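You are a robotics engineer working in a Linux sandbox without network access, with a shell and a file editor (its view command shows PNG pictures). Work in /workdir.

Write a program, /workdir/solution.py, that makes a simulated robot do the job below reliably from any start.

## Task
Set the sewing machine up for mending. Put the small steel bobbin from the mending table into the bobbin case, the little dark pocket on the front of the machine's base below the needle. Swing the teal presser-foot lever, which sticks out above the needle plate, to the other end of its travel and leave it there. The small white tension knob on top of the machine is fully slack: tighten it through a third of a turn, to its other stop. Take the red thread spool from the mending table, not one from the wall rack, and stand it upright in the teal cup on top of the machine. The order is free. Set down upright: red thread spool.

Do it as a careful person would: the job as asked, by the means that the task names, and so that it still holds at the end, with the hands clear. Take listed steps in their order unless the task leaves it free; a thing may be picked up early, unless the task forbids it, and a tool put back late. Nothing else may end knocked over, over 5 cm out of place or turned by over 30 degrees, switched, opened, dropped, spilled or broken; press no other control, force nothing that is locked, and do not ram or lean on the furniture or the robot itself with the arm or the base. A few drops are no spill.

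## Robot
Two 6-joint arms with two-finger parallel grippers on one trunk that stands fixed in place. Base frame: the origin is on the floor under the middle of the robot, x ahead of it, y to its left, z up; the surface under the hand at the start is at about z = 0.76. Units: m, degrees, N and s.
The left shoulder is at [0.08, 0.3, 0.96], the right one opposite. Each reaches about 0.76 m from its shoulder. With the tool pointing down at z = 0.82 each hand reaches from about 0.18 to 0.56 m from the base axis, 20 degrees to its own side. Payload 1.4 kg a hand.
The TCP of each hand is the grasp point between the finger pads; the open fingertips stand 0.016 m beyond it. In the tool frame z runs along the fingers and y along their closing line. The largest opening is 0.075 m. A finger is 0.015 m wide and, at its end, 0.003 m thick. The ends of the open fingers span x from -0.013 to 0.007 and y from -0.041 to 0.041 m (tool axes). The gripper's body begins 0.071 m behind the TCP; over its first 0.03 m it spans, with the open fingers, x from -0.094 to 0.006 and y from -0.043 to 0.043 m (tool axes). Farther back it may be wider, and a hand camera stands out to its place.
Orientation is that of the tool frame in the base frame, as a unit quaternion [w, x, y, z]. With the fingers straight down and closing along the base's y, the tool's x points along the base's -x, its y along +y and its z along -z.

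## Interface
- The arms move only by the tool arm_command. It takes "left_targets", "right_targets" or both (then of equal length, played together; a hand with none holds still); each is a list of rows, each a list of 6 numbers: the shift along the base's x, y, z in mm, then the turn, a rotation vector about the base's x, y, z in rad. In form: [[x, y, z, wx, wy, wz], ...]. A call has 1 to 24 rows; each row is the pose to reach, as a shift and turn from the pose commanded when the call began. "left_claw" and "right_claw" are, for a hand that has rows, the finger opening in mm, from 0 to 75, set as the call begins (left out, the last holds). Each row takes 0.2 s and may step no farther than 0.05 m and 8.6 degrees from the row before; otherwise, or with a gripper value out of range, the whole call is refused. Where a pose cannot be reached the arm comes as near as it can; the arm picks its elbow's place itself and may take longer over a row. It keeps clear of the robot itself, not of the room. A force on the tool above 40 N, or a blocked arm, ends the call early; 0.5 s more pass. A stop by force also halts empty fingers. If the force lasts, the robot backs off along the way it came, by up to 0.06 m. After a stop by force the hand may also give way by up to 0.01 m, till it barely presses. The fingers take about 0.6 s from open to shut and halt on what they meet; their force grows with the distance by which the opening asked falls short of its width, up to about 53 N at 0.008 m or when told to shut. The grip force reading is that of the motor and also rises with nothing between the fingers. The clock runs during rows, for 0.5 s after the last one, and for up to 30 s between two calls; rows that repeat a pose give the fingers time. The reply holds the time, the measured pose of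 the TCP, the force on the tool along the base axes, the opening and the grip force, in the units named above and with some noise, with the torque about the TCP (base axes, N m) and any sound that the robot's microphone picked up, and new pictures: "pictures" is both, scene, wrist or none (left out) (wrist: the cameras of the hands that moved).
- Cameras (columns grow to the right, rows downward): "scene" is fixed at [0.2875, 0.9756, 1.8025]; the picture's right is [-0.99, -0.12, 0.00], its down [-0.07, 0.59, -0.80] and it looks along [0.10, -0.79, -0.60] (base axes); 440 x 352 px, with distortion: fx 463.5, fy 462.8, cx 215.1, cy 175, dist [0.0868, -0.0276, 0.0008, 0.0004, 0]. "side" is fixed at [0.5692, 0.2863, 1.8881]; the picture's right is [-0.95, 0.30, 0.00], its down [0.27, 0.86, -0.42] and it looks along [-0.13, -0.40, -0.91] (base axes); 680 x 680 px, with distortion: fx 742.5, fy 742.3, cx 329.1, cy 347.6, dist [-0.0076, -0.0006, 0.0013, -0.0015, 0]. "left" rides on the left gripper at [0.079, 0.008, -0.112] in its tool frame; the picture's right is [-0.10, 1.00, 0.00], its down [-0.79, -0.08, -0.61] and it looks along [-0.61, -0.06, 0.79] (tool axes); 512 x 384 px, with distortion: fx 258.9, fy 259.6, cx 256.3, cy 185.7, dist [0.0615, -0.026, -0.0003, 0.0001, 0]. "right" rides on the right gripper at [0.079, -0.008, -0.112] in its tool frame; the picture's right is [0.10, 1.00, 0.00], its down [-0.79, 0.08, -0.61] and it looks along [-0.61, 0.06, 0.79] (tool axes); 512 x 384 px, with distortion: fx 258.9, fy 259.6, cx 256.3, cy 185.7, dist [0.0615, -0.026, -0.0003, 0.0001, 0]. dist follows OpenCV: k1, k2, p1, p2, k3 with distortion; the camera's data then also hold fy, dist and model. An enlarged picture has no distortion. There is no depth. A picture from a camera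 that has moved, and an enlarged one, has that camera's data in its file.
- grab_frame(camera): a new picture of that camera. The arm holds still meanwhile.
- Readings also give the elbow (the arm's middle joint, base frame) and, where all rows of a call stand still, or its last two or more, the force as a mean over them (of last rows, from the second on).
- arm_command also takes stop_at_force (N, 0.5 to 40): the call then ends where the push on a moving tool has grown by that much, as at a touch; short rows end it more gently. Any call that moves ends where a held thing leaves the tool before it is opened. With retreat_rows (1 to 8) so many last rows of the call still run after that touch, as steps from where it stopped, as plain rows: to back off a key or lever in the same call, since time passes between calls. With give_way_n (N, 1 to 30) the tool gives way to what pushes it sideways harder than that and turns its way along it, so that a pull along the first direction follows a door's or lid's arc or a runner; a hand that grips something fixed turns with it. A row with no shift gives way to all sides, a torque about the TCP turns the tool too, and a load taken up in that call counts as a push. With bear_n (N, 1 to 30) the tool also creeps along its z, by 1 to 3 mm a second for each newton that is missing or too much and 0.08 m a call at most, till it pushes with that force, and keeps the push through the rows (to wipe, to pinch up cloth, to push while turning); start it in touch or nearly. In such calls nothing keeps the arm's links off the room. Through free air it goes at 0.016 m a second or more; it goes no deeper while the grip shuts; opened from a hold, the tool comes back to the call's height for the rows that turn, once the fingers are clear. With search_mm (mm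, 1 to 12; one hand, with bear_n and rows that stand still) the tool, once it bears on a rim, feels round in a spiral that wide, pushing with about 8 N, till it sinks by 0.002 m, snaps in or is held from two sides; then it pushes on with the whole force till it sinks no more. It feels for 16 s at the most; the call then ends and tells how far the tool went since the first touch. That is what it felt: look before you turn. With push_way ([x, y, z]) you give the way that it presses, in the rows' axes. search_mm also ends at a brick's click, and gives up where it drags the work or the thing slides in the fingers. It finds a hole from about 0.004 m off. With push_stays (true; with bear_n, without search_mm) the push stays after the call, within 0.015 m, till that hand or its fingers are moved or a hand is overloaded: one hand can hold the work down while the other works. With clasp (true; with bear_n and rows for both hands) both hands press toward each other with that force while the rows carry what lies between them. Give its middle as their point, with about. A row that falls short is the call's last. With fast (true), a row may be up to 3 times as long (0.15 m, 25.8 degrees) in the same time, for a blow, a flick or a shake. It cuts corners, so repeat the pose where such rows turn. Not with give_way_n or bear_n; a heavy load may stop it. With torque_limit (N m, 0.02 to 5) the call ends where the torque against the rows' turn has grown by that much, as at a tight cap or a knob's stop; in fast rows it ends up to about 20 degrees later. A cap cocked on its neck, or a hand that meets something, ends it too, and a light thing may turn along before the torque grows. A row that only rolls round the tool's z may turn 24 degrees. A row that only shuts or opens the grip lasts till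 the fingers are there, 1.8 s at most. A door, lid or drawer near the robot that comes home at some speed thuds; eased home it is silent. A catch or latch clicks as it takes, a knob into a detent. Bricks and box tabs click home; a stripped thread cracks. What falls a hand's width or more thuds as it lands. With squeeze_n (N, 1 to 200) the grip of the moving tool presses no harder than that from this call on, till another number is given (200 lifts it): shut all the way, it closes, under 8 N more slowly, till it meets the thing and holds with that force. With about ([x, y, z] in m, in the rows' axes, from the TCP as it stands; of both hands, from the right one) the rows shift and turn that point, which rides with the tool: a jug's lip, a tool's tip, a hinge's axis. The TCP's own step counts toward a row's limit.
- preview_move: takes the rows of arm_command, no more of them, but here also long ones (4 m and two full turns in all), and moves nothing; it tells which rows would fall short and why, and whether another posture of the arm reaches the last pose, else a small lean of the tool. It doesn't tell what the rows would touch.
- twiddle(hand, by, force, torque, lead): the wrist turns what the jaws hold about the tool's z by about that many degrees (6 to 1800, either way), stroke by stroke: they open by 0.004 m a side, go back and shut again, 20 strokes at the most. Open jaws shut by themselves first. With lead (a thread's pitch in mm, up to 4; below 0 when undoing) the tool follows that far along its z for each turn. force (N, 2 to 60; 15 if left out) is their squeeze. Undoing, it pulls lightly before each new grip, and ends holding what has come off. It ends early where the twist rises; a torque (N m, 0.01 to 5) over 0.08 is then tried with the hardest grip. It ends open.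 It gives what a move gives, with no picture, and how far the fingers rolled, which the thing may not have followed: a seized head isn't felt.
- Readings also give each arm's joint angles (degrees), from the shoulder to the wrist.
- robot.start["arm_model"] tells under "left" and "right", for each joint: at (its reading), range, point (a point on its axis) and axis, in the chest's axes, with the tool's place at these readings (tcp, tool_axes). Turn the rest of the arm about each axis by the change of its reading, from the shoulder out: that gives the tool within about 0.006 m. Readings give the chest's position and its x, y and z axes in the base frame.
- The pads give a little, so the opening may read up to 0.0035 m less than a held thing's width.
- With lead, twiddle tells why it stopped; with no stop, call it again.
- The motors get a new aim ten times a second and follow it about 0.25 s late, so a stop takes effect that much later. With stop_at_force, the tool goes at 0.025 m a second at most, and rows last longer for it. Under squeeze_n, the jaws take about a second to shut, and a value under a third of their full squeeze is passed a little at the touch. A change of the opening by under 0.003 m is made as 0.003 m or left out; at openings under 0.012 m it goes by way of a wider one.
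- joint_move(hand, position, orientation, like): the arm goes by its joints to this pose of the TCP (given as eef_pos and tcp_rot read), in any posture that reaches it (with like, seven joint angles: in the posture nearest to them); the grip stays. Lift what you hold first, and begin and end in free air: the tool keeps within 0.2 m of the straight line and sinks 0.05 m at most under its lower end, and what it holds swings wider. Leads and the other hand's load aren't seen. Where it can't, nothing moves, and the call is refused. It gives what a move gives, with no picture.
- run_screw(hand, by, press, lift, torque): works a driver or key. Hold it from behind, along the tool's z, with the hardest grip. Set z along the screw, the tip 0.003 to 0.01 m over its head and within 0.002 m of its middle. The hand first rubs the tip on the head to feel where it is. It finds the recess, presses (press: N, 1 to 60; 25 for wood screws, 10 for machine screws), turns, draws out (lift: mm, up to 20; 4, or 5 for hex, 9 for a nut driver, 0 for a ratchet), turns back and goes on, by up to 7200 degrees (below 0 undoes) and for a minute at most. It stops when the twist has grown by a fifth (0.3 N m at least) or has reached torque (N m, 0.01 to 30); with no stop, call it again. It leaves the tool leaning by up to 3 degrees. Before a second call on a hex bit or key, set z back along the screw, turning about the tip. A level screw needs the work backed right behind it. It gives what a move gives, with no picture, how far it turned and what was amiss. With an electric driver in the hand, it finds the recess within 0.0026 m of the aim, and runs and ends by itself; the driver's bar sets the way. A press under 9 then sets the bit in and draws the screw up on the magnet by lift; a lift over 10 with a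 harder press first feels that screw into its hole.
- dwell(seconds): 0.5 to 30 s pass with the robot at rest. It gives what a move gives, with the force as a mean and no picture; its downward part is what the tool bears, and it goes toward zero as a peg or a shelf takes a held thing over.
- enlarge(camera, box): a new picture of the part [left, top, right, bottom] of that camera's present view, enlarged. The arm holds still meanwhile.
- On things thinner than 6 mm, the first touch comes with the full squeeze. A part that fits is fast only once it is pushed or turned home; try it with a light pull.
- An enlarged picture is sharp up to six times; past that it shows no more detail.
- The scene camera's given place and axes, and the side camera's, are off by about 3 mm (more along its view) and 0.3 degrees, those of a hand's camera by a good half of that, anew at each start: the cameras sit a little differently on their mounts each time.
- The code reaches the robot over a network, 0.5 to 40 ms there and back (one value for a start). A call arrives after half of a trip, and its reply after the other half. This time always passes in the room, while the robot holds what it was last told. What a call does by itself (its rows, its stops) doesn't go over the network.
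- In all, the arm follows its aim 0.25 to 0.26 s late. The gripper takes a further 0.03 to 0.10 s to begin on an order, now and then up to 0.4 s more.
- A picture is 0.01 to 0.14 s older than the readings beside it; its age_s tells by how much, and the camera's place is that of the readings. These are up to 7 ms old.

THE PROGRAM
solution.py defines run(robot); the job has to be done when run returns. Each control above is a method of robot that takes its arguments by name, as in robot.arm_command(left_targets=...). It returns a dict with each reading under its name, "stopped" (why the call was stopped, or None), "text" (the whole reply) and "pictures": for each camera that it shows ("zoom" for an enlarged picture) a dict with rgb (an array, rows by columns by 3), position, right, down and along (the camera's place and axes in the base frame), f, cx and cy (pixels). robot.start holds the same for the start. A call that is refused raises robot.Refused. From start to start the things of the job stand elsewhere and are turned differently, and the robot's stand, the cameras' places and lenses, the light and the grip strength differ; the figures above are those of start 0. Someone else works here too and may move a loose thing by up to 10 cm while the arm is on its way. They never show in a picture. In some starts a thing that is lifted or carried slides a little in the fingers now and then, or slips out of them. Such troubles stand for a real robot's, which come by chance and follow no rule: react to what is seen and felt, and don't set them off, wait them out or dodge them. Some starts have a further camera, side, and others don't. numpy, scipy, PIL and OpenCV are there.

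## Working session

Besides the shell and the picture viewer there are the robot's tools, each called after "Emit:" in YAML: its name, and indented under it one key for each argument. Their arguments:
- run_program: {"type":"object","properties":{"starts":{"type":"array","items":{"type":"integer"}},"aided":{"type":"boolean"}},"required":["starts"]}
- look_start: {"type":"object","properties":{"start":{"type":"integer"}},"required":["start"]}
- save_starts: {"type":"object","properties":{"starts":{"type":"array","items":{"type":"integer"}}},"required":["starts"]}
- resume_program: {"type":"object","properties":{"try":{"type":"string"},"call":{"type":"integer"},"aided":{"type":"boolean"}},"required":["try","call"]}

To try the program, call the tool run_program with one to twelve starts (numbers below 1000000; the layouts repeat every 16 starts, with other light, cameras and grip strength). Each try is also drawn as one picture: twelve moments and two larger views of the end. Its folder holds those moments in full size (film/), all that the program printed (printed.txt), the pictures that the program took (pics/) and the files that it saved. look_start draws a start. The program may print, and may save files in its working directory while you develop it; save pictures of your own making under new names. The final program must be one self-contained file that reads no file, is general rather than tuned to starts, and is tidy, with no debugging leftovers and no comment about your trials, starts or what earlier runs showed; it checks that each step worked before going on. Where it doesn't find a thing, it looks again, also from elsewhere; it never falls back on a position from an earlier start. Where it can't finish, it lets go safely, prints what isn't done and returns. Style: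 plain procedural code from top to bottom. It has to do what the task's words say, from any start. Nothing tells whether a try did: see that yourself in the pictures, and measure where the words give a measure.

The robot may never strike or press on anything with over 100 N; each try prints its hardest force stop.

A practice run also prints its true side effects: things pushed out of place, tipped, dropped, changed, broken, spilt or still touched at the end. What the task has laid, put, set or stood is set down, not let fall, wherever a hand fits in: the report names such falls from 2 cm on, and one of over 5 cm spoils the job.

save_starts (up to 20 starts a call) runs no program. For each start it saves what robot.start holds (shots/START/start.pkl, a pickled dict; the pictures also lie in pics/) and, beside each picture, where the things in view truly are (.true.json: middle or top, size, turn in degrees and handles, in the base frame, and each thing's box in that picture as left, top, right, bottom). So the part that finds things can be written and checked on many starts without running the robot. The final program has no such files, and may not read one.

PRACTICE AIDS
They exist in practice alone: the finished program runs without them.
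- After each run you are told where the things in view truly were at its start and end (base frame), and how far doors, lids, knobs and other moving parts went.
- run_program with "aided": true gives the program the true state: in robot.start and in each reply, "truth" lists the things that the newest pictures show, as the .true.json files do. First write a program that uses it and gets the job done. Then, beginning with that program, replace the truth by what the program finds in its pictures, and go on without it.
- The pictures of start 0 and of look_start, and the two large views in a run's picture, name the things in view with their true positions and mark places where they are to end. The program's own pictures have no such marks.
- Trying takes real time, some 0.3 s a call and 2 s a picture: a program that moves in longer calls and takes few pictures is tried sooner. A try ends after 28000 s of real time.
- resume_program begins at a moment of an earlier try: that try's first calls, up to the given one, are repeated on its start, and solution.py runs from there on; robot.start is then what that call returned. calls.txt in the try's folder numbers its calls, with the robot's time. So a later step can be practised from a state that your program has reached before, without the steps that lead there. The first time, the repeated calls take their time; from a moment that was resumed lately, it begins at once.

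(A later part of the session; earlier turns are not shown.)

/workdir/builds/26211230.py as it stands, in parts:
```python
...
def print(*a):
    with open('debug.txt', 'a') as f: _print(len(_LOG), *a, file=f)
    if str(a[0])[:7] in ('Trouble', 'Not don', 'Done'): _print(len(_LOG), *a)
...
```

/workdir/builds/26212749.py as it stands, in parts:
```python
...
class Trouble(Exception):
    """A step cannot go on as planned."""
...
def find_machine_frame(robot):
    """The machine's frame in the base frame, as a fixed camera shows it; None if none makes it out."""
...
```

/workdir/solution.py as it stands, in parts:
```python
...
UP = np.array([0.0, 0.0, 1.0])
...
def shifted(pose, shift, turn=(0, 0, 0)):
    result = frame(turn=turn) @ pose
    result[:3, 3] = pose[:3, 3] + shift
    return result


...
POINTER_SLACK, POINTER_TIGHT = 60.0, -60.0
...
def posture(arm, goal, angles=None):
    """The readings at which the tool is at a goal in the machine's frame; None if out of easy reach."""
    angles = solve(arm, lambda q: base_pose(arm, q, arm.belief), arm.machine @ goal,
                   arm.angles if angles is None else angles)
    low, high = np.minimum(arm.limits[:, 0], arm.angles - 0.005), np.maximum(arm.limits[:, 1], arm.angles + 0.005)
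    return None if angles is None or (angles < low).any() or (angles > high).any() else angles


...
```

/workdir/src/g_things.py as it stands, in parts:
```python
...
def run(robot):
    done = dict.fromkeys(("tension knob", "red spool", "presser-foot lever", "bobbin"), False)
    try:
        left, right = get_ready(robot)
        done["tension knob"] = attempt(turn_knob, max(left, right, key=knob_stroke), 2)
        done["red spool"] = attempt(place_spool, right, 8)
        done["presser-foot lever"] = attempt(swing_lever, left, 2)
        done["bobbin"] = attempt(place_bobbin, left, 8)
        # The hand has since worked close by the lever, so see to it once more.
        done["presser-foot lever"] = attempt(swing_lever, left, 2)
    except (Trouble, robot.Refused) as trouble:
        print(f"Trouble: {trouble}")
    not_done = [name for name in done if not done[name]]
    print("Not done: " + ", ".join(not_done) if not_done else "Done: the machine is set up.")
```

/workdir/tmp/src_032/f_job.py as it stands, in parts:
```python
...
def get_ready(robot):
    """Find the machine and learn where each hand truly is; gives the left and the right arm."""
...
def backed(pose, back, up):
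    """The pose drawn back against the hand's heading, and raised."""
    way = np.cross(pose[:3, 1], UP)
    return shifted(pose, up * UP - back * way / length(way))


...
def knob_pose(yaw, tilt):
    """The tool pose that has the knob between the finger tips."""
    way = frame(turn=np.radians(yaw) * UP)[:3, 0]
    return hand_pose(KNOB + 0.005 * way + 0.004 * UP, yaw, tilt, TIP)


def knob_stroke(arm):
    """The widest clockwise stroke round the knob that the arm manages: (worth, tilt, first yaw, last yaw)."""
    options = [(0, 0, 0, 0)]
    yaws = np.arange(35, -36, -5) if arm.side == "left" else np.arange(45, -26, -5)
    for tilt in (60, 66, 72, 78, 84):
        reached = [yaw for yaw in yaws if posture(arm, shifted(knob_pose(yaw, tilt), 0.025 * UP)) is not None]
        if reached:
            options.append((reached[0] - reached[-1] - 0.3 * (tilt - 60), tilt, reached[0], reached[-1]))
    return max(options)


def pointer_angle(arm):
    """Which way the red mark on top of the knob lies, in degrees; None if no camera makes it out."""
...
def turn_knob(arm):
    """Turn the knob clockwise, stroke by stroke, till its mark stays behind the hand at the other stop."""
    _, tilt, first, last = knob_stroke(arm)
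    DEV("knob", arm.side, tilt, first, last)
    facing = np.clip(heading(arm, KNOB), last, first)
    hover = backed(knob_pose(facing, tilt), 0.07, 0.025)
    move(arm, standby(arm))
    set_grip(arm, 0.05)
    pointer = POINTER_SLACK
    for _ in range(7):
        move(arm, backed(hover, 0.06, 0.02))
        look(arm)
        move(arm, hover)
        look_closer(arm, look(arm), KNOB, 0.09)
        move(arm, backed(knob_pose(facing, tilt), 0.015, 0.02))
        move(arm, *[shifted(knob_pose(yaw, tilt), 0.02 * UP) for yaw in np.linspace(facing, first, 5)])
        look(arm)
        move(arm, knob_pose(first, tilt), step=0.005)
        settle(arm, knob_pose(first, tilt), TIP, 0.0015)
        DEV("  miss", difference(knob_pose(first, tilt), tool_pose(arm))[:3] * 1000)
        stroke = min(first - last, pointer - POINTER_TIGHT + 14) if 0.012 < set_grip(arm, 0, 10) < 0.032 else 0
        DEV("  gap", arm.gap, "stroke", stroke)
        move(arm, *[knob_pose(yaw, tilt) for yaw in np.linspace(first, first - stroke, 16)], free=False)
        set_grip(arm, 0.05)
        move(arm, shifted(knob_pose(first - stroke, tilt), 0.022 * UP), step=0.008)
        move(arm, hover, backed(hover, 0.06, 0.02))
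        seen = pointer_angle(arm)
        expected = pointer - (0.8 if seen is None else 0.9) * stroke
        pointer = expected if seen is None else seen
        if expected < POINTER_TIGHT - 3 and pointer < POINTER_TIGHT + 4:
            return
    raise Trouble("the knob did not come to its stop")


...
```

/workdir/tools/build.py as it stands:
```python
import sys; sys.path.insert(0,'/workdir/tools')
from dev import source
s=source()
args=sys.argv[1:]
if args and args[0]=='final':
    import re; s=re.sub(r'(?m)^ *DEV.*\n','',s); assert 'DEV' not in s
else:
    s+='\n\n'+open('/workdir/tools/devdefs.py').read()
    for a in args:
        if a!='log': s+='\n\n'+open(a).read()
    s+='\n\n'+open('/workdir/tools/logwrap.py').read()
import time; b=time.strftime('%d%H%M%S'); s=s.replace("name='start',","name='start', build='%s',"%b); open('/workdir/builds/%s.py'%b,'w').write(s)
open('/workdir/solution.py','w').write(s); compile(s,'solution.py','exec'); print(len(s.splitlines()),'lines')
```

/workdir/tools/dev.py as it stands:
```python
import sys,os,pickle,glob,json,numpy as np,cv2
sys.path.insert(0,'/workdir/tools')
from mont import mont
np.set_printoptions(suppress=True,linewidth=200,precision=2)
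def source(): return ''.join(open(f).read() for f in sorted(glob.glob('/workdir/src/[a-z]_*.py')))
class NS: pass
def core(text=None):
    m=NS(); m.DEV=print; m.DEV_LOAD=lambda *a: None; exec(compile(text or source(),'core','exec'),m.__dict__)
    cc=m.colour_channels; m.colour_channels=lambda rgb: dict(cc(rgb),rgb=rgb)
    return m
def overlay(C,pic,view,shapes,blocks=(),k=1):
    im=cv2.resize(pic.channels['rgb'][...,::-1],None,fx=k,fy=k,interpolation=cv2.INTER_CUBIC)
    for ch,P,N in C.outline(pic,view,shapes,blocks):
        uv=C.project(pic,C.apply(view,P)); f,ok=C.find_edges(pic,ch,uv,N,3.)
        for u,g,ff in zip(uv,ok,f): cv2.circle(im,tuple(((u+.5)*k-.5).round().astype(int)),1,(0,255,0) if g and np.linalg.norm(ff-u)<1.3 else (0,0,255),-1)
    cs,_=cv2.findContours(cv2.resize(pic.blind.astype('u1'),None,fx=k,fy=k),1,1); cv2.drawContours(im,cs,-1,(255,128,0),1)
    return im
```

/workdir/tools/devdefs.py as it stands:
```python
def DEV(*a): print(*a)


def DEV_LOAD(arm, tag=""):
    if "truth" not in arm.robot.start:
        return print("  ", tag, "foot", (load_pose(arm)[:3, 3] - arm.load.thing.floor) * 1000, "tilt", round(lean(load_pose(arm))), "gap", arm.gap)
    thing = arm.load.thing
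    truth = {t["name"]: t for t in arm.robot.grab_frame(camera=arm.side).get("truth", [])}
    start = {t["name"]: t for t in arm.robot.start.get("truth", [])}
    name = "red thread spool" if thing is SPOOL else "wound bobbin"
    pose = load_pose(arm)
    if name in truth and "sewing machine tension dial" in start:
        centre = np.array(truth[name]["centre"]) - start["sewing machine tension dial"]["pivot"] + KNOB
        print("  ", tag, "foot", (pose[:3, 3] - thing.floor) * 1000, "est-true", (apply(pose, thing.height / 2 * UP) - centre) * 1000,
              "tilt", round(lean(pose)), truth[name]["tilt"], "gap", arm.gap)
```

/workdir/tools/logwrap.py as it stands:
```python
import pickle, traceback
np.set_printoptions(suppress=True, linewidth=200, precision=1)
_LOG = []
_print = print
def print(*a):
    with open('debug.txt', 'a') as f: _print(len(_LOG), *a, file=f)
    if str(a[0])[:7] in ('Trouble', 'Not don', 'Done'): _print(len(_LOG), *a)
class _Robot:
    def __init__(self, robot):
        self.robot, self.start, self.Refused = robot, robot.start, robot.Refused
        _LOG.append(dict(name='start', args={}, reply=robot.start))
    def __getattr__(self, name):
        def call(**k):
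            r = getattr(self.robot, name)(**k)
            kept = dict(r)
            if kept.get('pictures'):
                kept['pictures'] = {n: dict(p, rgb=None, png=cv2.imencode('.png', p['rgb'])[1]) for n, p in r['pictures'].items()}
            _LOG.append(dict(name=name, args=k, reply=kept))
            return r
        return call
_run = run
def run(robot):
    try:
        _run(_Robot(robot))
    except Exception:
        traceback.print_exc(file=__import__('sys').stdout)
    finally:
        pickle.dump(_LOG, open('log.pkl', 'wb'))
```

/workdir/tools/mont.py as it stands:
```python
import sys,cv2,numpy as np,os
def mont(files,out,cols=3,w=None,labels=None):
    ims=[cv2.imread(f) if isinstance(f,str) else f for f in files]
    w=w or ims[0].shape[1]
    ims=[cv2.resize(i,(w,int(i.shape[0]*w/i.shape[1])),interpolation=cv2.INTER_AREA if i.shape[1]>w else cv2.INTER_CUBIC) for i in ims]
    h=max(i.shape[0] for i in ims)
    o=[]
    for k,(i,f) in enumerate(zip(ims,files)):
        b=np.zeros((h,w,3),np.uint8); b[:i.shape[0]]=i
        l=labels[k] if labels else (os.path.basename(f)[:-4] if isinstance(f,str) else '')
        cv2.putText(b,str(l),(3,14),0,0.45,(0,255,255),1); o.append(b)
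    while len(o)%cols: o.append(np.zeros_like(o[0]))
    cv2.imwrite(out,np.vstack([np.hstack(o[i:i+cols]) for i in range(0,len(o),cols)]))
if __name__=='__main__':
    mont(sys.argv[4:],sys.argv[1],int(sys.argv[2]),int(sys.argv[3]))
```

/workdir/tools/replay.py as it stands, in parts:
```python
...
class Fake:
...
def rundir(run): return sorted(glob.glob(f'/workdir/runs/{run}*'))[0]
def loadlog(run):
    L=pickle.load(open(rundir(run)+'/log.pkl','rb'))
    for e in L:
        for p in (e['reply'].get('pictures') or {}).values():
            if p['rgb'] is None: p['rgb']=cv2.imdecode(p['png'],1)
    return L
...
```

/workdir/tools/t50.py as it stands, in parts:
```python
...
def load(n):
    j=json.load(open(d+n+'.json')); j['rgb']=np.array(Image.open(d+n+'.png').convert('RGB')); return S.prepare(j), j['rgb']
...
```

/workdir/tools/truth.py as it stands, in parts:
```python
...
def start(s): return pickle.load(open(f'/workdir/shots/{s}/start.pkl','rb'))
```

```bash
cd /workdir && sed -n 66,135p runs/034_start184330/calls.txt | tr '\n' ';'; echo; for f in runs/034_start184330/pics/*_right.json; do echo -n "$(basename $f) "; python3 -c "
import json,sys; j=json.load(open('$f')); print(j['position'],j['along'])"; done; ls runs/034_start184330/pics | grep zoom.png | tr '\n' ' '
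```

```text
66 102.9 s arm_command;67 106.6 s arm_command;68 110.8 s arm_command;69 112.9 s arm_command;70 114.4 s arm_command;71 116.6 s arm_command;72 116.6 s grab_frame;73 116.7 s enlarge;74 118.4 s arm_command;75 120.2 s arm_command;76 122.7 s arm_command;77 124.9 s arm_command;78 127.0 s arm_command;79 127.0 s grab_frame;80 127.1 s enlarge;81 127.3 s grab_frame;82 127.3 s grab_frame;83 130.6 s arm_command;84 133.6 s arm_command;85 133.6 s grab_frame;86 133.7 s enlarge;87 136.2 s arm_command;88 136.2 s grab_frame;89 136.3 s enlarge;90 138.7 s arm_command;91 138.7 s grab_frame;92 138.8 s enlarge;93 140.3 s arm_command;94 143.6 s arm_command;95 145.4 s arm_command;96 145.4 s grab_frame;97 145.5 s enlarge;98 147.2 s arm_command;99 150.3 s arm_command;100 150.4 s grab_frame;101 150.4 s enlarge;102 152.8 s arm_command;103 152.8 s grab_frame;104 152.9 s enlarge;105 155.0 s arm_command;106 155.0 s grab_frame;107 155.1 s enlarge;108 157.0 s arm_command;109 157.0 s grab_frame;110 157.1 s enlarge;111 160.6 s arm_command;112 162.7 s arm_command;113 164.7 s arm_command;114 166.2 s arm_command;115 166.2 s grab_frame;116 166.3 s enlarge;117 168.2 s arm_command;118 170.5 s arm_command;119 173.1 s arm_command;120 175.3 s arm_command;121 179.4 s arm_command;122 185.8 s arm_command;123 185.8 s grab_frame;124 185.9 s enlarge;125 187.5 s arm_command;126 188.8 s arm_command;127 192.8 s arm_command;128 194.9 s arm_command;129 194.9 s grab_frame;130 195.1 s enlarge;131 197.3 s arm_command;132 199.0 s arm_command;133 200.4 s arm_command;134 202.3 s arm_command;135 205.5 s arm_command;
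000_right.json [0.3159, -0.3109, 0.9978] [0.5969, 0.0548, -0.8004]
012_right.json [0.2729, -0.2093, 1.0362] [0.9324, 0.3088, -0.1879]
014_right.json [0.2743, -0.2138, 1.0727] [0.9495, 0.313, 0.0218]
021_right.json [0.4285, -0.1533, 1.0302] [0.7838, 0.4147, 0.4623]
023_right.json [0.4856, -0.1311, 1.01] [0.7873, 0.4081, 0.4622]
028_right.json [0.5798, -0.1426, 1.0064] [0.5899, 0.6538, 0.4739]
046_right.json [0.4322, -0.1518, 1.0296] [0.7894, 0.4076, 0.4591]
048_right.json [0.4835, -0.1298, 1.01] [0.7874, 0.4143, 0.4564]
053_right.json [0.5774, -0.1391, 1.0054] [0.5885, 0.656, 0.4726]
070_right.json [0.4308, -0.1541, 1.0289] [0.7897, 0.4114, 0.4551]
072_right.json [0.4848, -0.1307, 1.0078] [0.7878, 0.4096, 0.4599]
077_right.json [0.5803, -0.1424, 1.0058] [0.5923, 0.6526, 0.4725]
098_right.json [0.2849, -0.2212, 1.0519] [0.7404, 0.0497, -0.6703]
104_right.json [0.2798, -0.2269, 0.8622] [0.9008, 0.4274, 0.0775]
108_right.json [0.2988, -0.2175, 0.8144] [0.9007, 0.4259, 0.0859]
111_right.json [0.3281, -0.2031, 0.7782] [0.8983, 0.4296, 0.0923]
117_right.json [0.3273, -0.2057, 0.8023] [0.905, 0.4171, 0.0837]
121_right.json [0.3551, -0.2315, 1.0932] [0.944, 0.2377, 0.2287]
125_right.json [0.4874, -0.2362, 1.0953] [0.9468, 0.2277, 0.2273]
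128_right.json [0.5381, -0.2245, 1.0968] [0.9438, 0.2309, 0.2364]
131_right.json [0.537, -0.2239, 1.0816] [0.9442, 0.2322, 0.2334]
138_right.json [0.4959, -0.2298, 1.0945] [0.9407, 0.2322, 0.2472]
024_zoom.png 049_zoom.png 068_zoom.png 073_zoom.png 091_zoom.png 099_zoom.png 105_zoom.png 109_zoom.png 112_zoom.png 118_zoom.png 122_zoom.png 126_zoom.png 129_zoom.png 132_zoom.png 139_zoom.png 149_zoom.png 155_zoom.png 165_zoom.png 167_zoom.png 172_zoom.png 175_zoom.png 178_zoom.png 185_zoom.png 189_zoom.png 193_zoom.png 196_zoom.png 199_zoom.png 206_zoom.png 212_zoom.png 222_zoom.png 
```

View /workdir/runs/034_start184330/film.png

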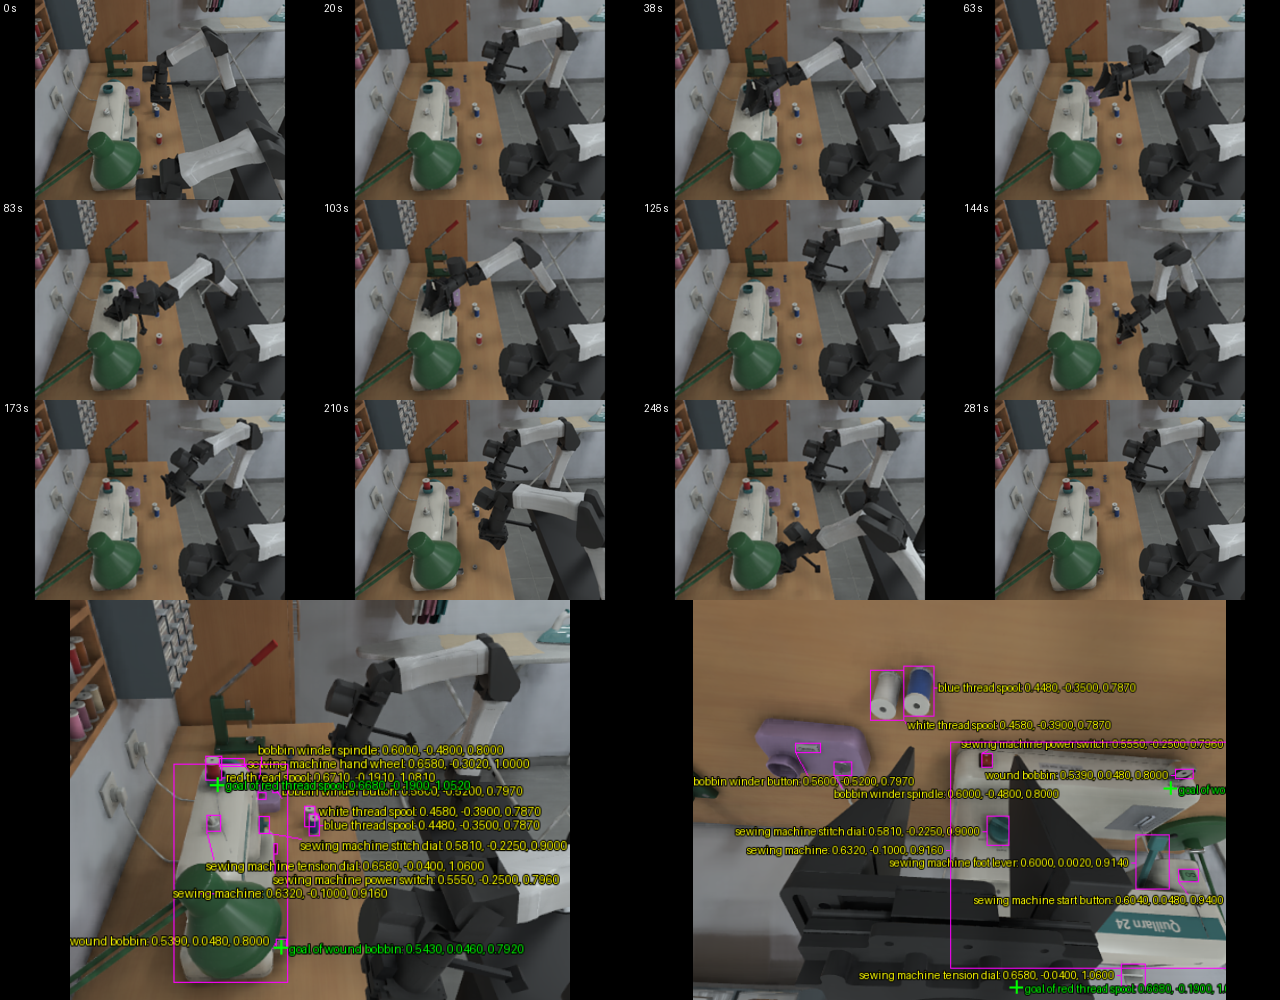

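```bash
cd /workdir && sed -n 10,75p runs/034_start184330/calls.txt | tr '\n' ';'; echo; ls runs/034_start184330/pics | grep png | head -40 | tr '\n' ' '; grep -h "knob " runs/0[23]*/debug.txt | awk '{$1="";print}' | sort | uniq -c; grep -l "does not reach" runs/*/printed.txt runs/*/debug.txt; d=runs/034_start184330; python3 tools/mont.py tmp/m.png 3 440 $d/film/02_38s.png $d/film/03_63s.png $d/film/04_83s.png $d/pics/028_right.png $d/pics/068_zoom.png $d/pics/091_zoom.png
```

```text
10 15.6 s grab_frame;11 17.7 s arm_command;12 17.8 s grab_frame;13 20.4 s arm_command;14 25.1 s arm_command;15 27.2 s arm_command;16 29.7 s arm_command;17 29.8 s grab_frame;18 31.4 s arm_command;19 31.4 s grab_frame;20 31.5 s enlarge;21 33.1 s arm_command;22 35.0 s arm_command;23 35.1 s grab_frame;24 37.1 s arm_command;25 38.4 s arm_command;26 39.7 s arm_command;27 43.4 s arm_command;28 47.6 s arm_command;29 49.7 s arm_command;30 51.1 s arm_command;31 53.9 s arm_command;32 56.8 s arm_command;33 58.6 s arm_command;34 60.6 s arm_command;35 63.1 s arm_command;36 63.1 s grab_frame;37 64.8 s arm_command;38 64.8 s grab_frame;39 64.9 s enlarge;40 66.5 s arm_command;41 68.4 s arm_command;42 68.5 s grab_frame;43 70.5 s arm_command;44 71.8 s arm_command;45 73.1 s arm_command;46 74.4 s arm_command;47 75.8 s arm_command;48 79.3 s arm_command;49 83.5 s arm_command;50 85.6 s arm_command;51 87.1 s arm_command;52 90.3 s arm_command;53 90.3 s grab_frame;54 90.4 s enlarge;55 91.6 s arm_command;56 91.6 s grab_frame;57 93.2 s arm_command;58 93.2 s grab_frame;59 93.3 s enlarge;60 94.9 s arm_command;61 96.8 s arm_command;62 96.9 s grab_frame;63 98.9 s arm_command;64 100.2 s arm_command;65 101.5 s arm_command;66 102.9 s arm_command;67 106.6 s arm_command;68 110.8 s arm_command;69 112.9 s arm_command;70 114.4 s arm_command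;71 116.6 s arm_command;72 116.6 s grab_frame;73 116.7 s enlarge;74 118.4 s arm_command;75 120.2 s arm_command;
000_left.png 000_right.png 000_scene.png 000_side.png 001_side.png 006_left.png 008_left.png 012_right.png 014_right.png 021_right.png 023_right.png 024_zoom.png 028_right.png 046_right.png 048_right.png 049_zoom.png 053_right.png 067_side.png 068_zoom.png 070_right.png 072_right.png 073_zoom.png 077_right.png 089_side.png 091_zoom.png 098_right.png 099_zoom.png 100_side.png 101_scene.png 104_right.png 105_zoom.png 108_right.png 109_zoom.png 111_right.png 112_zoom.png 117_right.png 118_zoom.png 121_right.png 122_zoom.png 125_right.png       4  knob left 84 25 -35
      1  knob left 84 30 -35
      4  knob left 84 35 -35
      4  knob right 84 45 -10
      3  knob right 84 45 -15
      6  knob right 84 45 -20
     13  knob right 84 45 -25
runs/017_start14/printed.txt
runs/017_start5/printed.txt
runs/018_start15/printed.txt
runs/018_start9/printed.txt
runs/034_start184330/printed.txt
runs/017_start14/debug.txt
runs/017_start5/debug.txt
runs/018_start15/debug.txt
runs/018_start9/debug.txt
```

View /workdir/tmp/m.png

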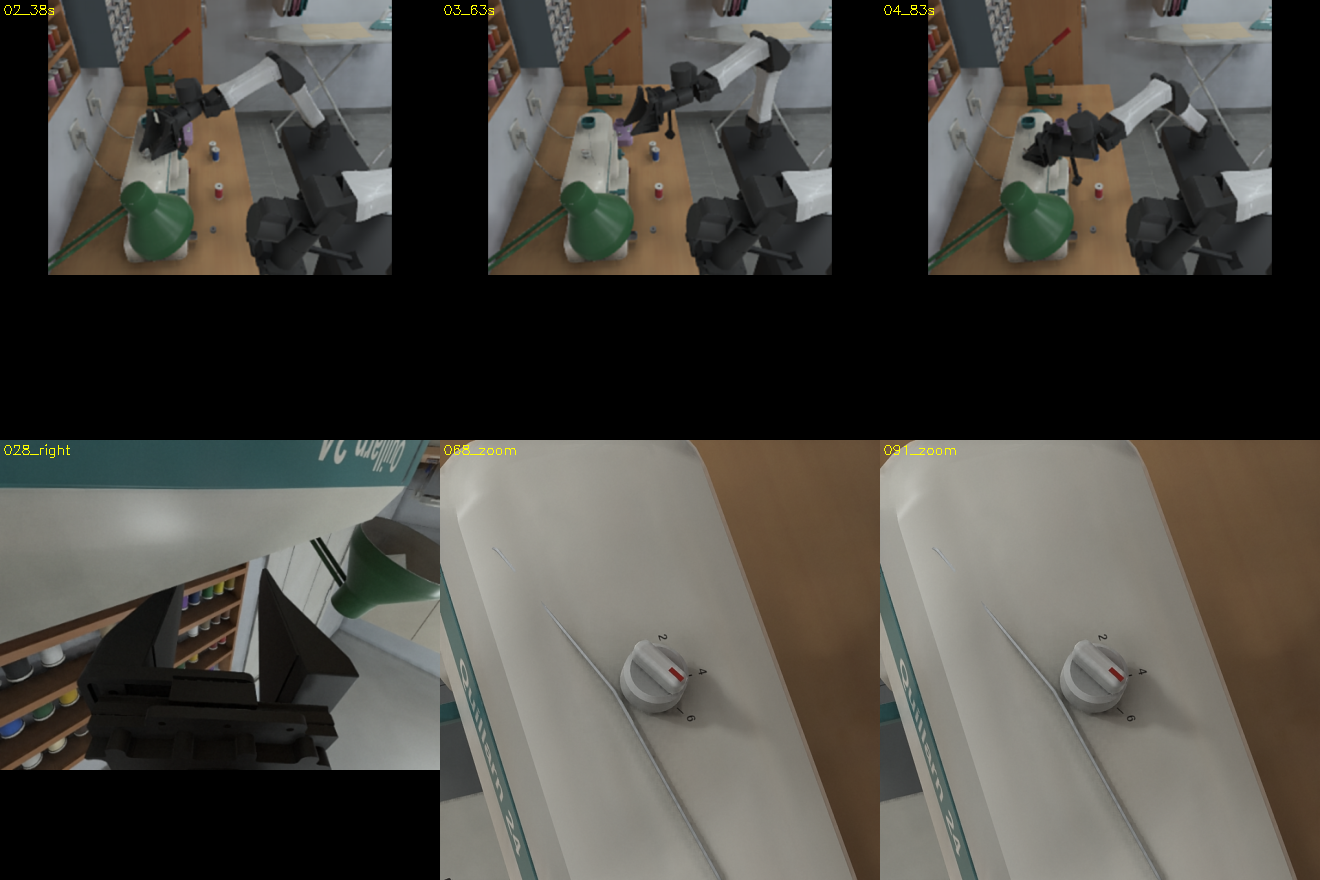

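```bash
cd /workdir && cp -r src tmp/src_034 && python3 - <<'E'
p='src/f_job.py'; s=open(p).read()
old='''        reached = [yaw for yaw in yaws if posture(arm, shifted(knob_pose(yaw, tilt), 0.025 * UP)) is not None]
'''
new='''        reached = [yaw for yaw in yaws if posture(arm, backed(knob_pose(yaw, tilt), -0.004, 0.025)) is not None]
'''
assert old in s; s=s.replace(old,new)
old='''    pointer = POINTER_SLACK
'''
new='''    seen = pointer_angle(arm)
    pointer = POINTER_SLACK if seen is None else seen
'''
assert old in s; s=s.replace(old,new)
old='''"""The widest clockwise stroke round the knob that the arm manages: (worth, tilt, first yaw, last yaw)."""'''
new='''"""The widest clockwise stroke round the knob with reach to spare: (worth, tilt, first yaw, last yaw)."""'''
assert old in s; s=s.replace(old,new)
open(p,'w').write(s)
p='src/g_things.py'; s=open(p).read()
old='max(left, right, key=knob_stroke), 2)'
assert old in s; s=s.replace(old,'max(left, right, key=knob_stroke), 3)')
open(p,'w').write(s)
E
diff -r src tmp/src_034; cat exp/noside2.py; cd tools; cat > t53.py <<'E'
import sys
from replay import *
run=sys.argv[1]
L=loadlog(run); d=rundir(run)
f=d+'/solution.py' if os.path.exists(d+'/solution.py') else '/workdir/builds/'+L[0].get('build','last')+'.py'
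C=core(open(f).read().split('import pickle, traceback')[0]); F=Fake(L)
with contextlib.redirect_stdout(io.StringIO()):
    arms=C.get_ready(F)
out=[]
for more in (0,0.004):
    row=[]
    for arm in arms:
        options=[(0,0,0,0)]
        yaws = np.arange(35, -36, -5) if arm.side == "left" else np.arange(45, -26, -5)
        for tilt in (60, 66, 72, 78, 84):
            reached=[int(y) for y in yaws if C.posture(arm,C.backed(C.knob_pose(y,tilt),-more,0.025)) is not None]
            if reached: options.append((round(reached[0]-reached[-1]-0.3*(tilt-60)),tilt,reached[0],reached[-1]))
        row.append(max(options))
    out.append(max(row))
print(run,arms[0].machine[:2,3].round(3),out)
E
for r in 022_start100 022_start101 022_start102 022_start103 022_start104 022_start105 022_start106 022_start107 022_start108 022_start109 022_start110 027_start111 027_start337 027_start20 028_start304 028_start306 028_start307 033_start106; do echo $r; done | OMP_NUM_THREADS=1 timeout 500 xargs -P2 -n1 python3 t53.py 2>&1 | cut -c1-200
```

```text
diff -r src/f_job.py tmp/src_034/f_job.py
99c99
<     """The widest clockwise stroke round the knob with reach to spare: (worth, tilt, first yaw, last yaw)."""
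---
>     """The widest clockwise stroke round the knob that the arm manages: (worth, tilt, first yaw, last yaw)."""
103c103
<         reached = [yaw for yaw in yaws if posture(arm, backed(knob_pose(yaw, tilt), -0.004, 0.025)) is not None]
---
>         reached = [yaw for yaw in yaws if posture(arm, shifted(knob_pose(yaw, tilt), 0.025 * UP)) is not None]
137,138c137
<     seen = pointer_angle(arm)
<     pointer = POINTER_SLACK if seen is None else seen
---
>     pointer = POINTER_SLACK
diff -r src/g_things.py tmp/src_034/g_things.py
336c336
<         done["tension knob"] = attempt(turn_knob, max(left, right, key=knob_stroke), 3)
---
>         done["tension knob"] = attempt(turn_knob, max(left, right, key=knob_stroke), 2)
def fixed_cameras(robot):
    return ["scene"]
022_start101 [ 0.6  -0.05] [(63, 84, 45, -25), (63, 84, 45, -25)]
022_start100 [ 0.65 -0.1 ] [(63, 84, 45, -25), (63, 84, 45, -25)]
022_start102 [ 0.64 -0.05] [(53, 84, 45, -15), (53, 84, 45, -15)]
022_start103 [ 0.59 -0.05] [(63, 84, 45, -25), (63, 84, 45, -25)]
022_start104 [ 0.6  -0.05] [(63, 84, 45, -25), (63, 84, 45, -25)]
022_start105 [ 0.65 -0.05] [(58, 84, 45, -20), (58, 84, 45, -20)]
022_start106 [ 0.65 -0.1 ] [(58, 84, 45, -20), (58, 84, 45, -20)]
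022_start107 [ 0.59 -0.  ] [(63, 84, 35, -35), (63, 84, 35, -35)]
022_start108 [ 0.64 -0.  ] [(53, 84, 25, -35), (53, 84, 25, -35)]
022_start109 [0.64 0.05] [(63, 84, 35, -35), (63, 84, 35, -35)]
022_start110 [ 0.64 -0.06] [(58, 84, 45, -20), (53, 84, 45, -15)]
027_start111 [ 0.7 -0.1] [(48, 84, 45, -10), (48, 84, 45, -10)]
027_start337 [ 0.65 -0.1 ] [(63, 84, 45, -25), (63, 84, 45, -25)]
027_start20 [ 0.65 -0.1 ] [(63, 84, 45, -25), (63, 84, 45, -25)]
028_start304 [ 0.65 -0.1 ] [(63, 84, 45, -25), (63, 84, 45, -25)]
028_start306 [ 0.65 -0.1 ] [(63, 84, 45, -25), (63, 84, 45, -25)]
028_start307 [ 0.65 -0.  ] [(58, 84, 30, -35), (58, 84, 30, -35)]
033_start106 [ 0.65 -0.1 ] [(58, 84, 45, -20), (58, 84, 45, -20)]
```

```bash
cd /workdir && cat > exp/knobfail.py <<'E'
_pointer_angle = pointer_angle
_count = [0]
def pointer_angle(arm):
    _count[0] += 1
    if _count[0] == 2:
        raise Trouble("forced")
    return _pointer_angle(arm)
_fixed = fixed_cameras
def fixed_cameras(robot):
    c = robot.start["pictures"]["scene"]["position"]
    return ["scene"] if _noside(robot) else _fixed(robot)
_first = []
def _noside(robot):
    if not _first:
        m = None
        _first.append(False)
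        m = find_machine_frame(robot)
        _first[0] = bool(m[1, 3] > -0.03)
        print("noside", _first[0])
    return _first[0]
E
python3 tools/build.py exp/knobfail.py
```

```text
1435 lines
```

Emit:
run_program:
  starts: [184330,108]

```text
start 184330: the program ran to its end; ended at 266 s after 188 calls; force stops 0; side effects: none; picture: runs/035_start184330/film.png
truly, at the start (base frame, m): wound bobbin middle [0.477, 0.0, 0.766], turned -108.0 degrees; sewing machine bobbin case top [0.543, 0.046, 0.792], turned -90.0 degrees; sewing machine foot lever middle [0.589, 0.002, 0.948], turned to 0.0 degrees (shut 0.0, open 35.0); sewing machine tension dial middle [0.658, -0.04, 1.06], turned to 0.0 degrees (shut 0.0, open 120.0); red thread spool middle [0.449, -0.145, 0.787], turned 145.0 degrees; sewing machine spool cup top [0.668, -0.19, 1.052], turned -90.0 degrees; blue thread spool middle [0.448, -0.35, 0.787], turned 0.0 degrees; white thread spool middle [0.458, -0.39, 0.787], turned 0.0 degrees; denim patch middle [0.447, 0.243, 0.761], its own corners [[0.488, 0.166, 0.761], [0.513, 0.292, 0.761], [0.408, 0.319, 0.761], [0.384, 0.193, 0.761]], 100% lying open; sewing machine power switch middle [0.556, -0.25, 0.796], turned to -0.0 degrees (shut 0.0, open 20.0); sewing machine stitch dial middle [0.581, -0.225, 0.9], turned to 0.0 degrees (shut 0.0, open 120.0); bobbin winder spindle middle [0.6, -0.48, 0.8], turned to -0.0 degrees (shut 0.0, open 360.0); bobbin winder button middle [0.56, -0.52, 0.797], slid to -0.0 (shut 0.0, open 0.003); sewing machine hand wheel middle [0.658, -0.302, 1.0], turned to -0.0 degrees (shut 0.0, open 360.0); bobbin winder middle [0.588, -0.52, 0.788], turned -90.0 degrees; sewing machine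 middle [0.633, -0.1, 0.916], turned -90.0 degrees
truly, at the end (base frame, m): wound bobbin middle [0.543, 0.045, 0.8], turned -86.0 degrees; sewing machine bobbin case top [0.543, 0.046, 0.792], turned -90.0 degrees; sewing machine foot lever middle [0.6, 0.002, 0.914], turned to 35.0 degrees (shut 0.0, open 35.0); sewing machine tension dial middle [0.658, -0.04, 1.06], turned to 120.0 degrees (shut 0.0, open 120.0); red thread spool middle [0.671, -0.189, 1.081], turned 130.0 degrees; sewing machine spool cup top [0.668, -0.19, 1.052], turned -90.0 degrees; blue thread spool middle [0.448, -0.35, 0.787], turned 0.0 degrees; white thread spool middle [0.458, -0.39, 0.787], turned 0.0 degrees; denim patch middle [0.447, 0.243, 0.761], its own corners [[0.488, 0.166, 0.761], [0.513, 0.292, 0.761], [0.408, 0.319, 0.761], [0.384, 0.193, 0.761]], 100% lying open; sewing machine stitch dial middle [0.581, -0.225, 0.9], turned to 0.0 degrees (shut 0.0, open 120.0); sewing machine power switch middle [0.556, -0.25, 0.796], turned to -0.0 degrees (shut 0.0, open 20.0); sewing machine hand wheel middle [0.658, -0.302, 1.0], turned to -0.0 degrees (shut 0.0, open 360.0); sewing machine start button middle [0.604, 0.048, 0.94], slid to -0.0 (shut 0.0, open 0.003); bobbin winder button middle [0.56, -0.52, 0.797], slid to -0.0 (shut 0.0, open 0.003); bobbin winder spindle middle [0.6, -0.48, 0.8], turned to -0.0 degrees (shut 0.0, open 360.0); sewing machine middle [0.633, -0.1, 0.916], turned -90.0 degrees
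truly, parts that move: sewing machine foot lever turns from 0 (shut) to 35 (open) degrees: 0 at the start, 0 to 35 on the way, 35 at the end; sewing machine tension dial turns from 0 (shut) to 120 (open) degrees: 0 at the start, 0 to 120 on the way, 120 at the end; sewing machine power switch turns from 0 (shut) to 20 (open) degrees: -0 at the start, -0 to -0 on the way, -0 at the end; sewing machine stitch dial turns from 0 (shut) to 120 (open) degrees: 0 at the start, 0 to 0 on the way, 0 at the end; bobbin winder spindle turns from 0 (shut) to 360 (open) degrees: -0 at the start, -0 to -0 on the way, -0 at the end; bobbin winder button slides from 0 (shut) to 3 (open) mm: -0 at the start, -0 to -0 on the way, -0 at the end; sewing machine hand wheel turns from 0 (shut) to 360 (open) degrees: -0 at the start, -0 to -0 on the way, -0 at the end; sewing machine start button slides from 0 (shut) to 3 (open) mm: -0 at the start, -0 to -0 on the way, -0 at the end
38 Trouble: forced

start 108: the program ran to its end; ended at 295 s after 211 calls; force stops 0; side effects: none; picture: runs/035_start108/film.png
truly, at the start (base frame, m): wound bobbin middle [0.411, 0.115, 0.766], turned 37.0 degrees; sewing machine bobbin case top [0.543, 0.146, 0.792], turned -90.0 degrees; sewing machine foot lever middle [0.589, 0.102, 0.948], turned to 0.0 degrees (shut 0.0, open 35.0); sewing machine tension dial middle [0.658, 0.06, 1.06], turned to 0.0 degrees (shut 0.0, open 120.0); red thread spool middle [0.388, -0.142, 0.787], turned -60.0 degrees; sewing machine spool cup top [0.668, -0.09, 1.052], turned -90.0 degrees; white thread spool middle [0.458, -0.29, 0.787], turned 0.0 degrees; blue thread spool middle [0.448, -0.25, 0.787], turned 0.0 degrees; denim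 patch middle [0.447, 0.343, 0.761], its own corners [[0.488, 0.266, 0.761], [0.513, 0.392, 0.761], [0.408, 0.419, 0.761], [0.384, 0.293, 0.761]], 100% lying open; bobbin winder button middle [0.56, -0.42, 0.797], slid to -0.0 (shut 0.0, open 0.003); sewing machine power switch middle [0.556, -0.15, 0.796], turned to -0.0 degrees (shut 0.0, open 20.0); bobbin winder spindle middle [0.6, -0.38, 0.8], turned to -0.0 degrees (shut 0.0, open 360.0); bobbin winder middle [0.588, -0.42, 0.788], turned -90.0 degrees; sewing machine stitch dial middle [0.581, -0.125, 0.9], turned to 0.0 degrees (shut 0.0, open 120.0); sewing machine hand wheel middle [0.658, -0.202, 1.0], turned to -0.0 degrees (shut 0.0, open 360.0); button blank middle [0.508, -0.62, 0.763], turned 0.0 degrees
truly, at the end (base frame, m): wound bobbin middle [0.542, 0.147, 0.8], turned 55.0 degrees; sewing machine bobbin case top [0.543, 0.146, 0.792], turned -90.0 degrees; sewing machine foot lever middle [0.6, 0.102, 0.914], turned to 35.0 degrees (shut 0.0, open 35.0); sewing machine tension dial middle [0.658, 0.06, 1.06], turned to 120.0 degrees (shut 0.0, open 120.0); red thread spool middle [0.671, -0.089, 1.081], turned -78.0 degrees; sewing machine spool cup top [0.668, -0.09, 1.052], turned -90.0 degrees; white thread spool middle [0.458, -0.29, 0.787], turned 0.0 degrees; blue thread spool middle [0.448, -0.25, 0.787], turned 0.0 degrees; denim patch middle [0.447, 0.343, 0.761], its own corners [[0.488, 0.266, 0.761], [0.513, 0.392, 0.761], [0.408, 0.419, 0.761], [0.384, 0.293, 0.761]], 100% lying open; sewing machine start button middle [0.604, 0.148, 0.94], slid to -0.0 (shut 0.0, open 0.003); bobbin winder button middle [0.56, -0.42, 0.797], slid to -0.0 (shut 0.0, open 0.003); sewing machine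 stitch dial middle [0.581, -0.125, 0.9], turned to 0.0 degrees (shut 0.0, open 120.0); bobbin winder spindle middle [0.6, -0.38, 0.8], turned to -0.0 degrees (shut 0.0, open 360.0); sewing machine power switch middle [0.556, -0.15, 0.796], turned to -0.0 degrees (shut 0.0, open 20.0); sewing machine hand wheel middle [0.658, -0.202, 1.0], turned to 0.0 degrees (shut 0.0, open 360.0); bobbin winder middle [0.588, -0.42, 0.788], turned -90.0 degrees
truly, parts that move: sewing machine foot lever turns from 0 (shut) to 35 (open) degrees: 0 at the start, 0 to 35 on the way, 35 at the end; sewing machine tension dial turns from 0 (shut) to 120 (open) degrees: 0 at the start, 0 to 120 on the way, 120 at the end; bobbin winder button slides from 0 (shut) to 3 (open) mm: -0 at the start, -0 to -0 on the way, -0 at the end; sewing machine power switch turns from 0 (shut) to 20 (open) degrees: -0 at the start, -0 to -0 on the way, -0 at the end; bobbin winder spindle turns from 0 (shut) to 360 (open) degrees: -0 at the start, -0 to -0 on the way, -0 at the end; sewing machine stitch dial turns from 0 (shut) to 120 (open) degrees: 0 at the start, 0 to 0 on the way, 0 at the end; sewing machine hand wheel turns from 0 (shut) to 360 (open) degrees: -0 at the start, -0 to -0 on the way, 0 at the end; sewing machine start button slides from 0 (shut) to 3 (open) mm: -0 at the start, -0 to -0 on the way, -0 at the end
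33 Trouble: forced
92 Trouble: the red spool is no longer where it was
```

```bash
cd /workdir && for r in runs/035_*; do echo == $r; grep "pointer\|stroke\|knob\|Trouble\|noside\|Done" $r/debug.txt | cut -c1-130; done
```

```text
== runs/035_start108
2 noside True
15 knob left 84 25 -35
19   pointer scene 58.7954 [0.6 1.4] 62.1229979446984
29   gap 0.0237 stroke 60
33 Trouble: forced
36 knob left 84 25 -35
40   pointer scene 44.5134 [0.8 1.4] 3.8486893186912994
52   gap 0.0238 stroke 60
58   pointer scene 49.245758 [0.7 1.5] -66.81860612464192
70   gap 0.0238 stroke 7.181393875358083
76   pointer scene 49.433167 [0.7 1.5] -66.0858598565678
92 Trouble: the red spool is no longer where it was
212 Done: the machine is set up.
== runs/035_start184330
2 noside False
15 knob right 84 45 -20
19   pointer side 87.1371 [0.5 1.6] 59.74638484434007
34   gap 0.0237 stroke 65
38 Trouble: forced
41 knob right 84 45 -20
45   pointer side 84.412415 [0.5 1.7] -6.335183863124371
59   gap 0.0238 stroke 65
65   pointer side 84.80236 [0.5 1.6] -60.46131632302641
189 Done: the machine is set up.
```

```bash
cd /workdir && python3 tools/build.py final && cp solution.py tmp/final_c.py && md5sum solution.py && diff tmp/final_b.py solution.py; awk 'length>120' solution.py | wc -l; grep -n "DEV\|open(\|pickle\|truth" solution.py; python3 -c "print([s%16 for s in (204800,215041,225282,235523,245764,256005,266246,276487,286728,296969,307210,317451,327692,337933,348174,358415)])"; ls runs | tail -4
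```

```text
1342 lines
1065a034ab4ddfd9ce47e53dcc043e0f  solution.py
912c912
<     """The widest clockwise stroke round the knob that the arm manages: (worth, tilt, first yaw, last yaw)."""
---
>     """The widest clockwise stroke round the knob with reach to spare: (worth, tilt, first yaw, last yaw)."""
916c916
<         reached = [yaw for yaw in yaws if posture(arm, shifted(knob_pose(yaw, tilt), 0.025 * UP)) is not None]
---
>         reached = [yaw for yaw in yaws if posture(arm, backed(knob_pose(yaw, tilt), -0.004, 0.025)) is not None]
948c948,949
<     pointer = POINTER_SLACK
---
>     seen = pointer_angle(arm)
>     pointer = POINTER_SLACK if seen is None else seen
1332c1333
<         done["tension knob"] = attempt(turn_knob, max(left, right, key=knob_stroke), 2)
---
>         done["tension knob"] = attempt(turn_knob, max(left, right, key=knob_stroke), 3)
0
[0, 1, 2, 3, 4, 5, 6, 7, 8, 9, 10, 11, 12, 13, 14, 15]
034_start184330
034_start194571
035_start108
035_start184330
```

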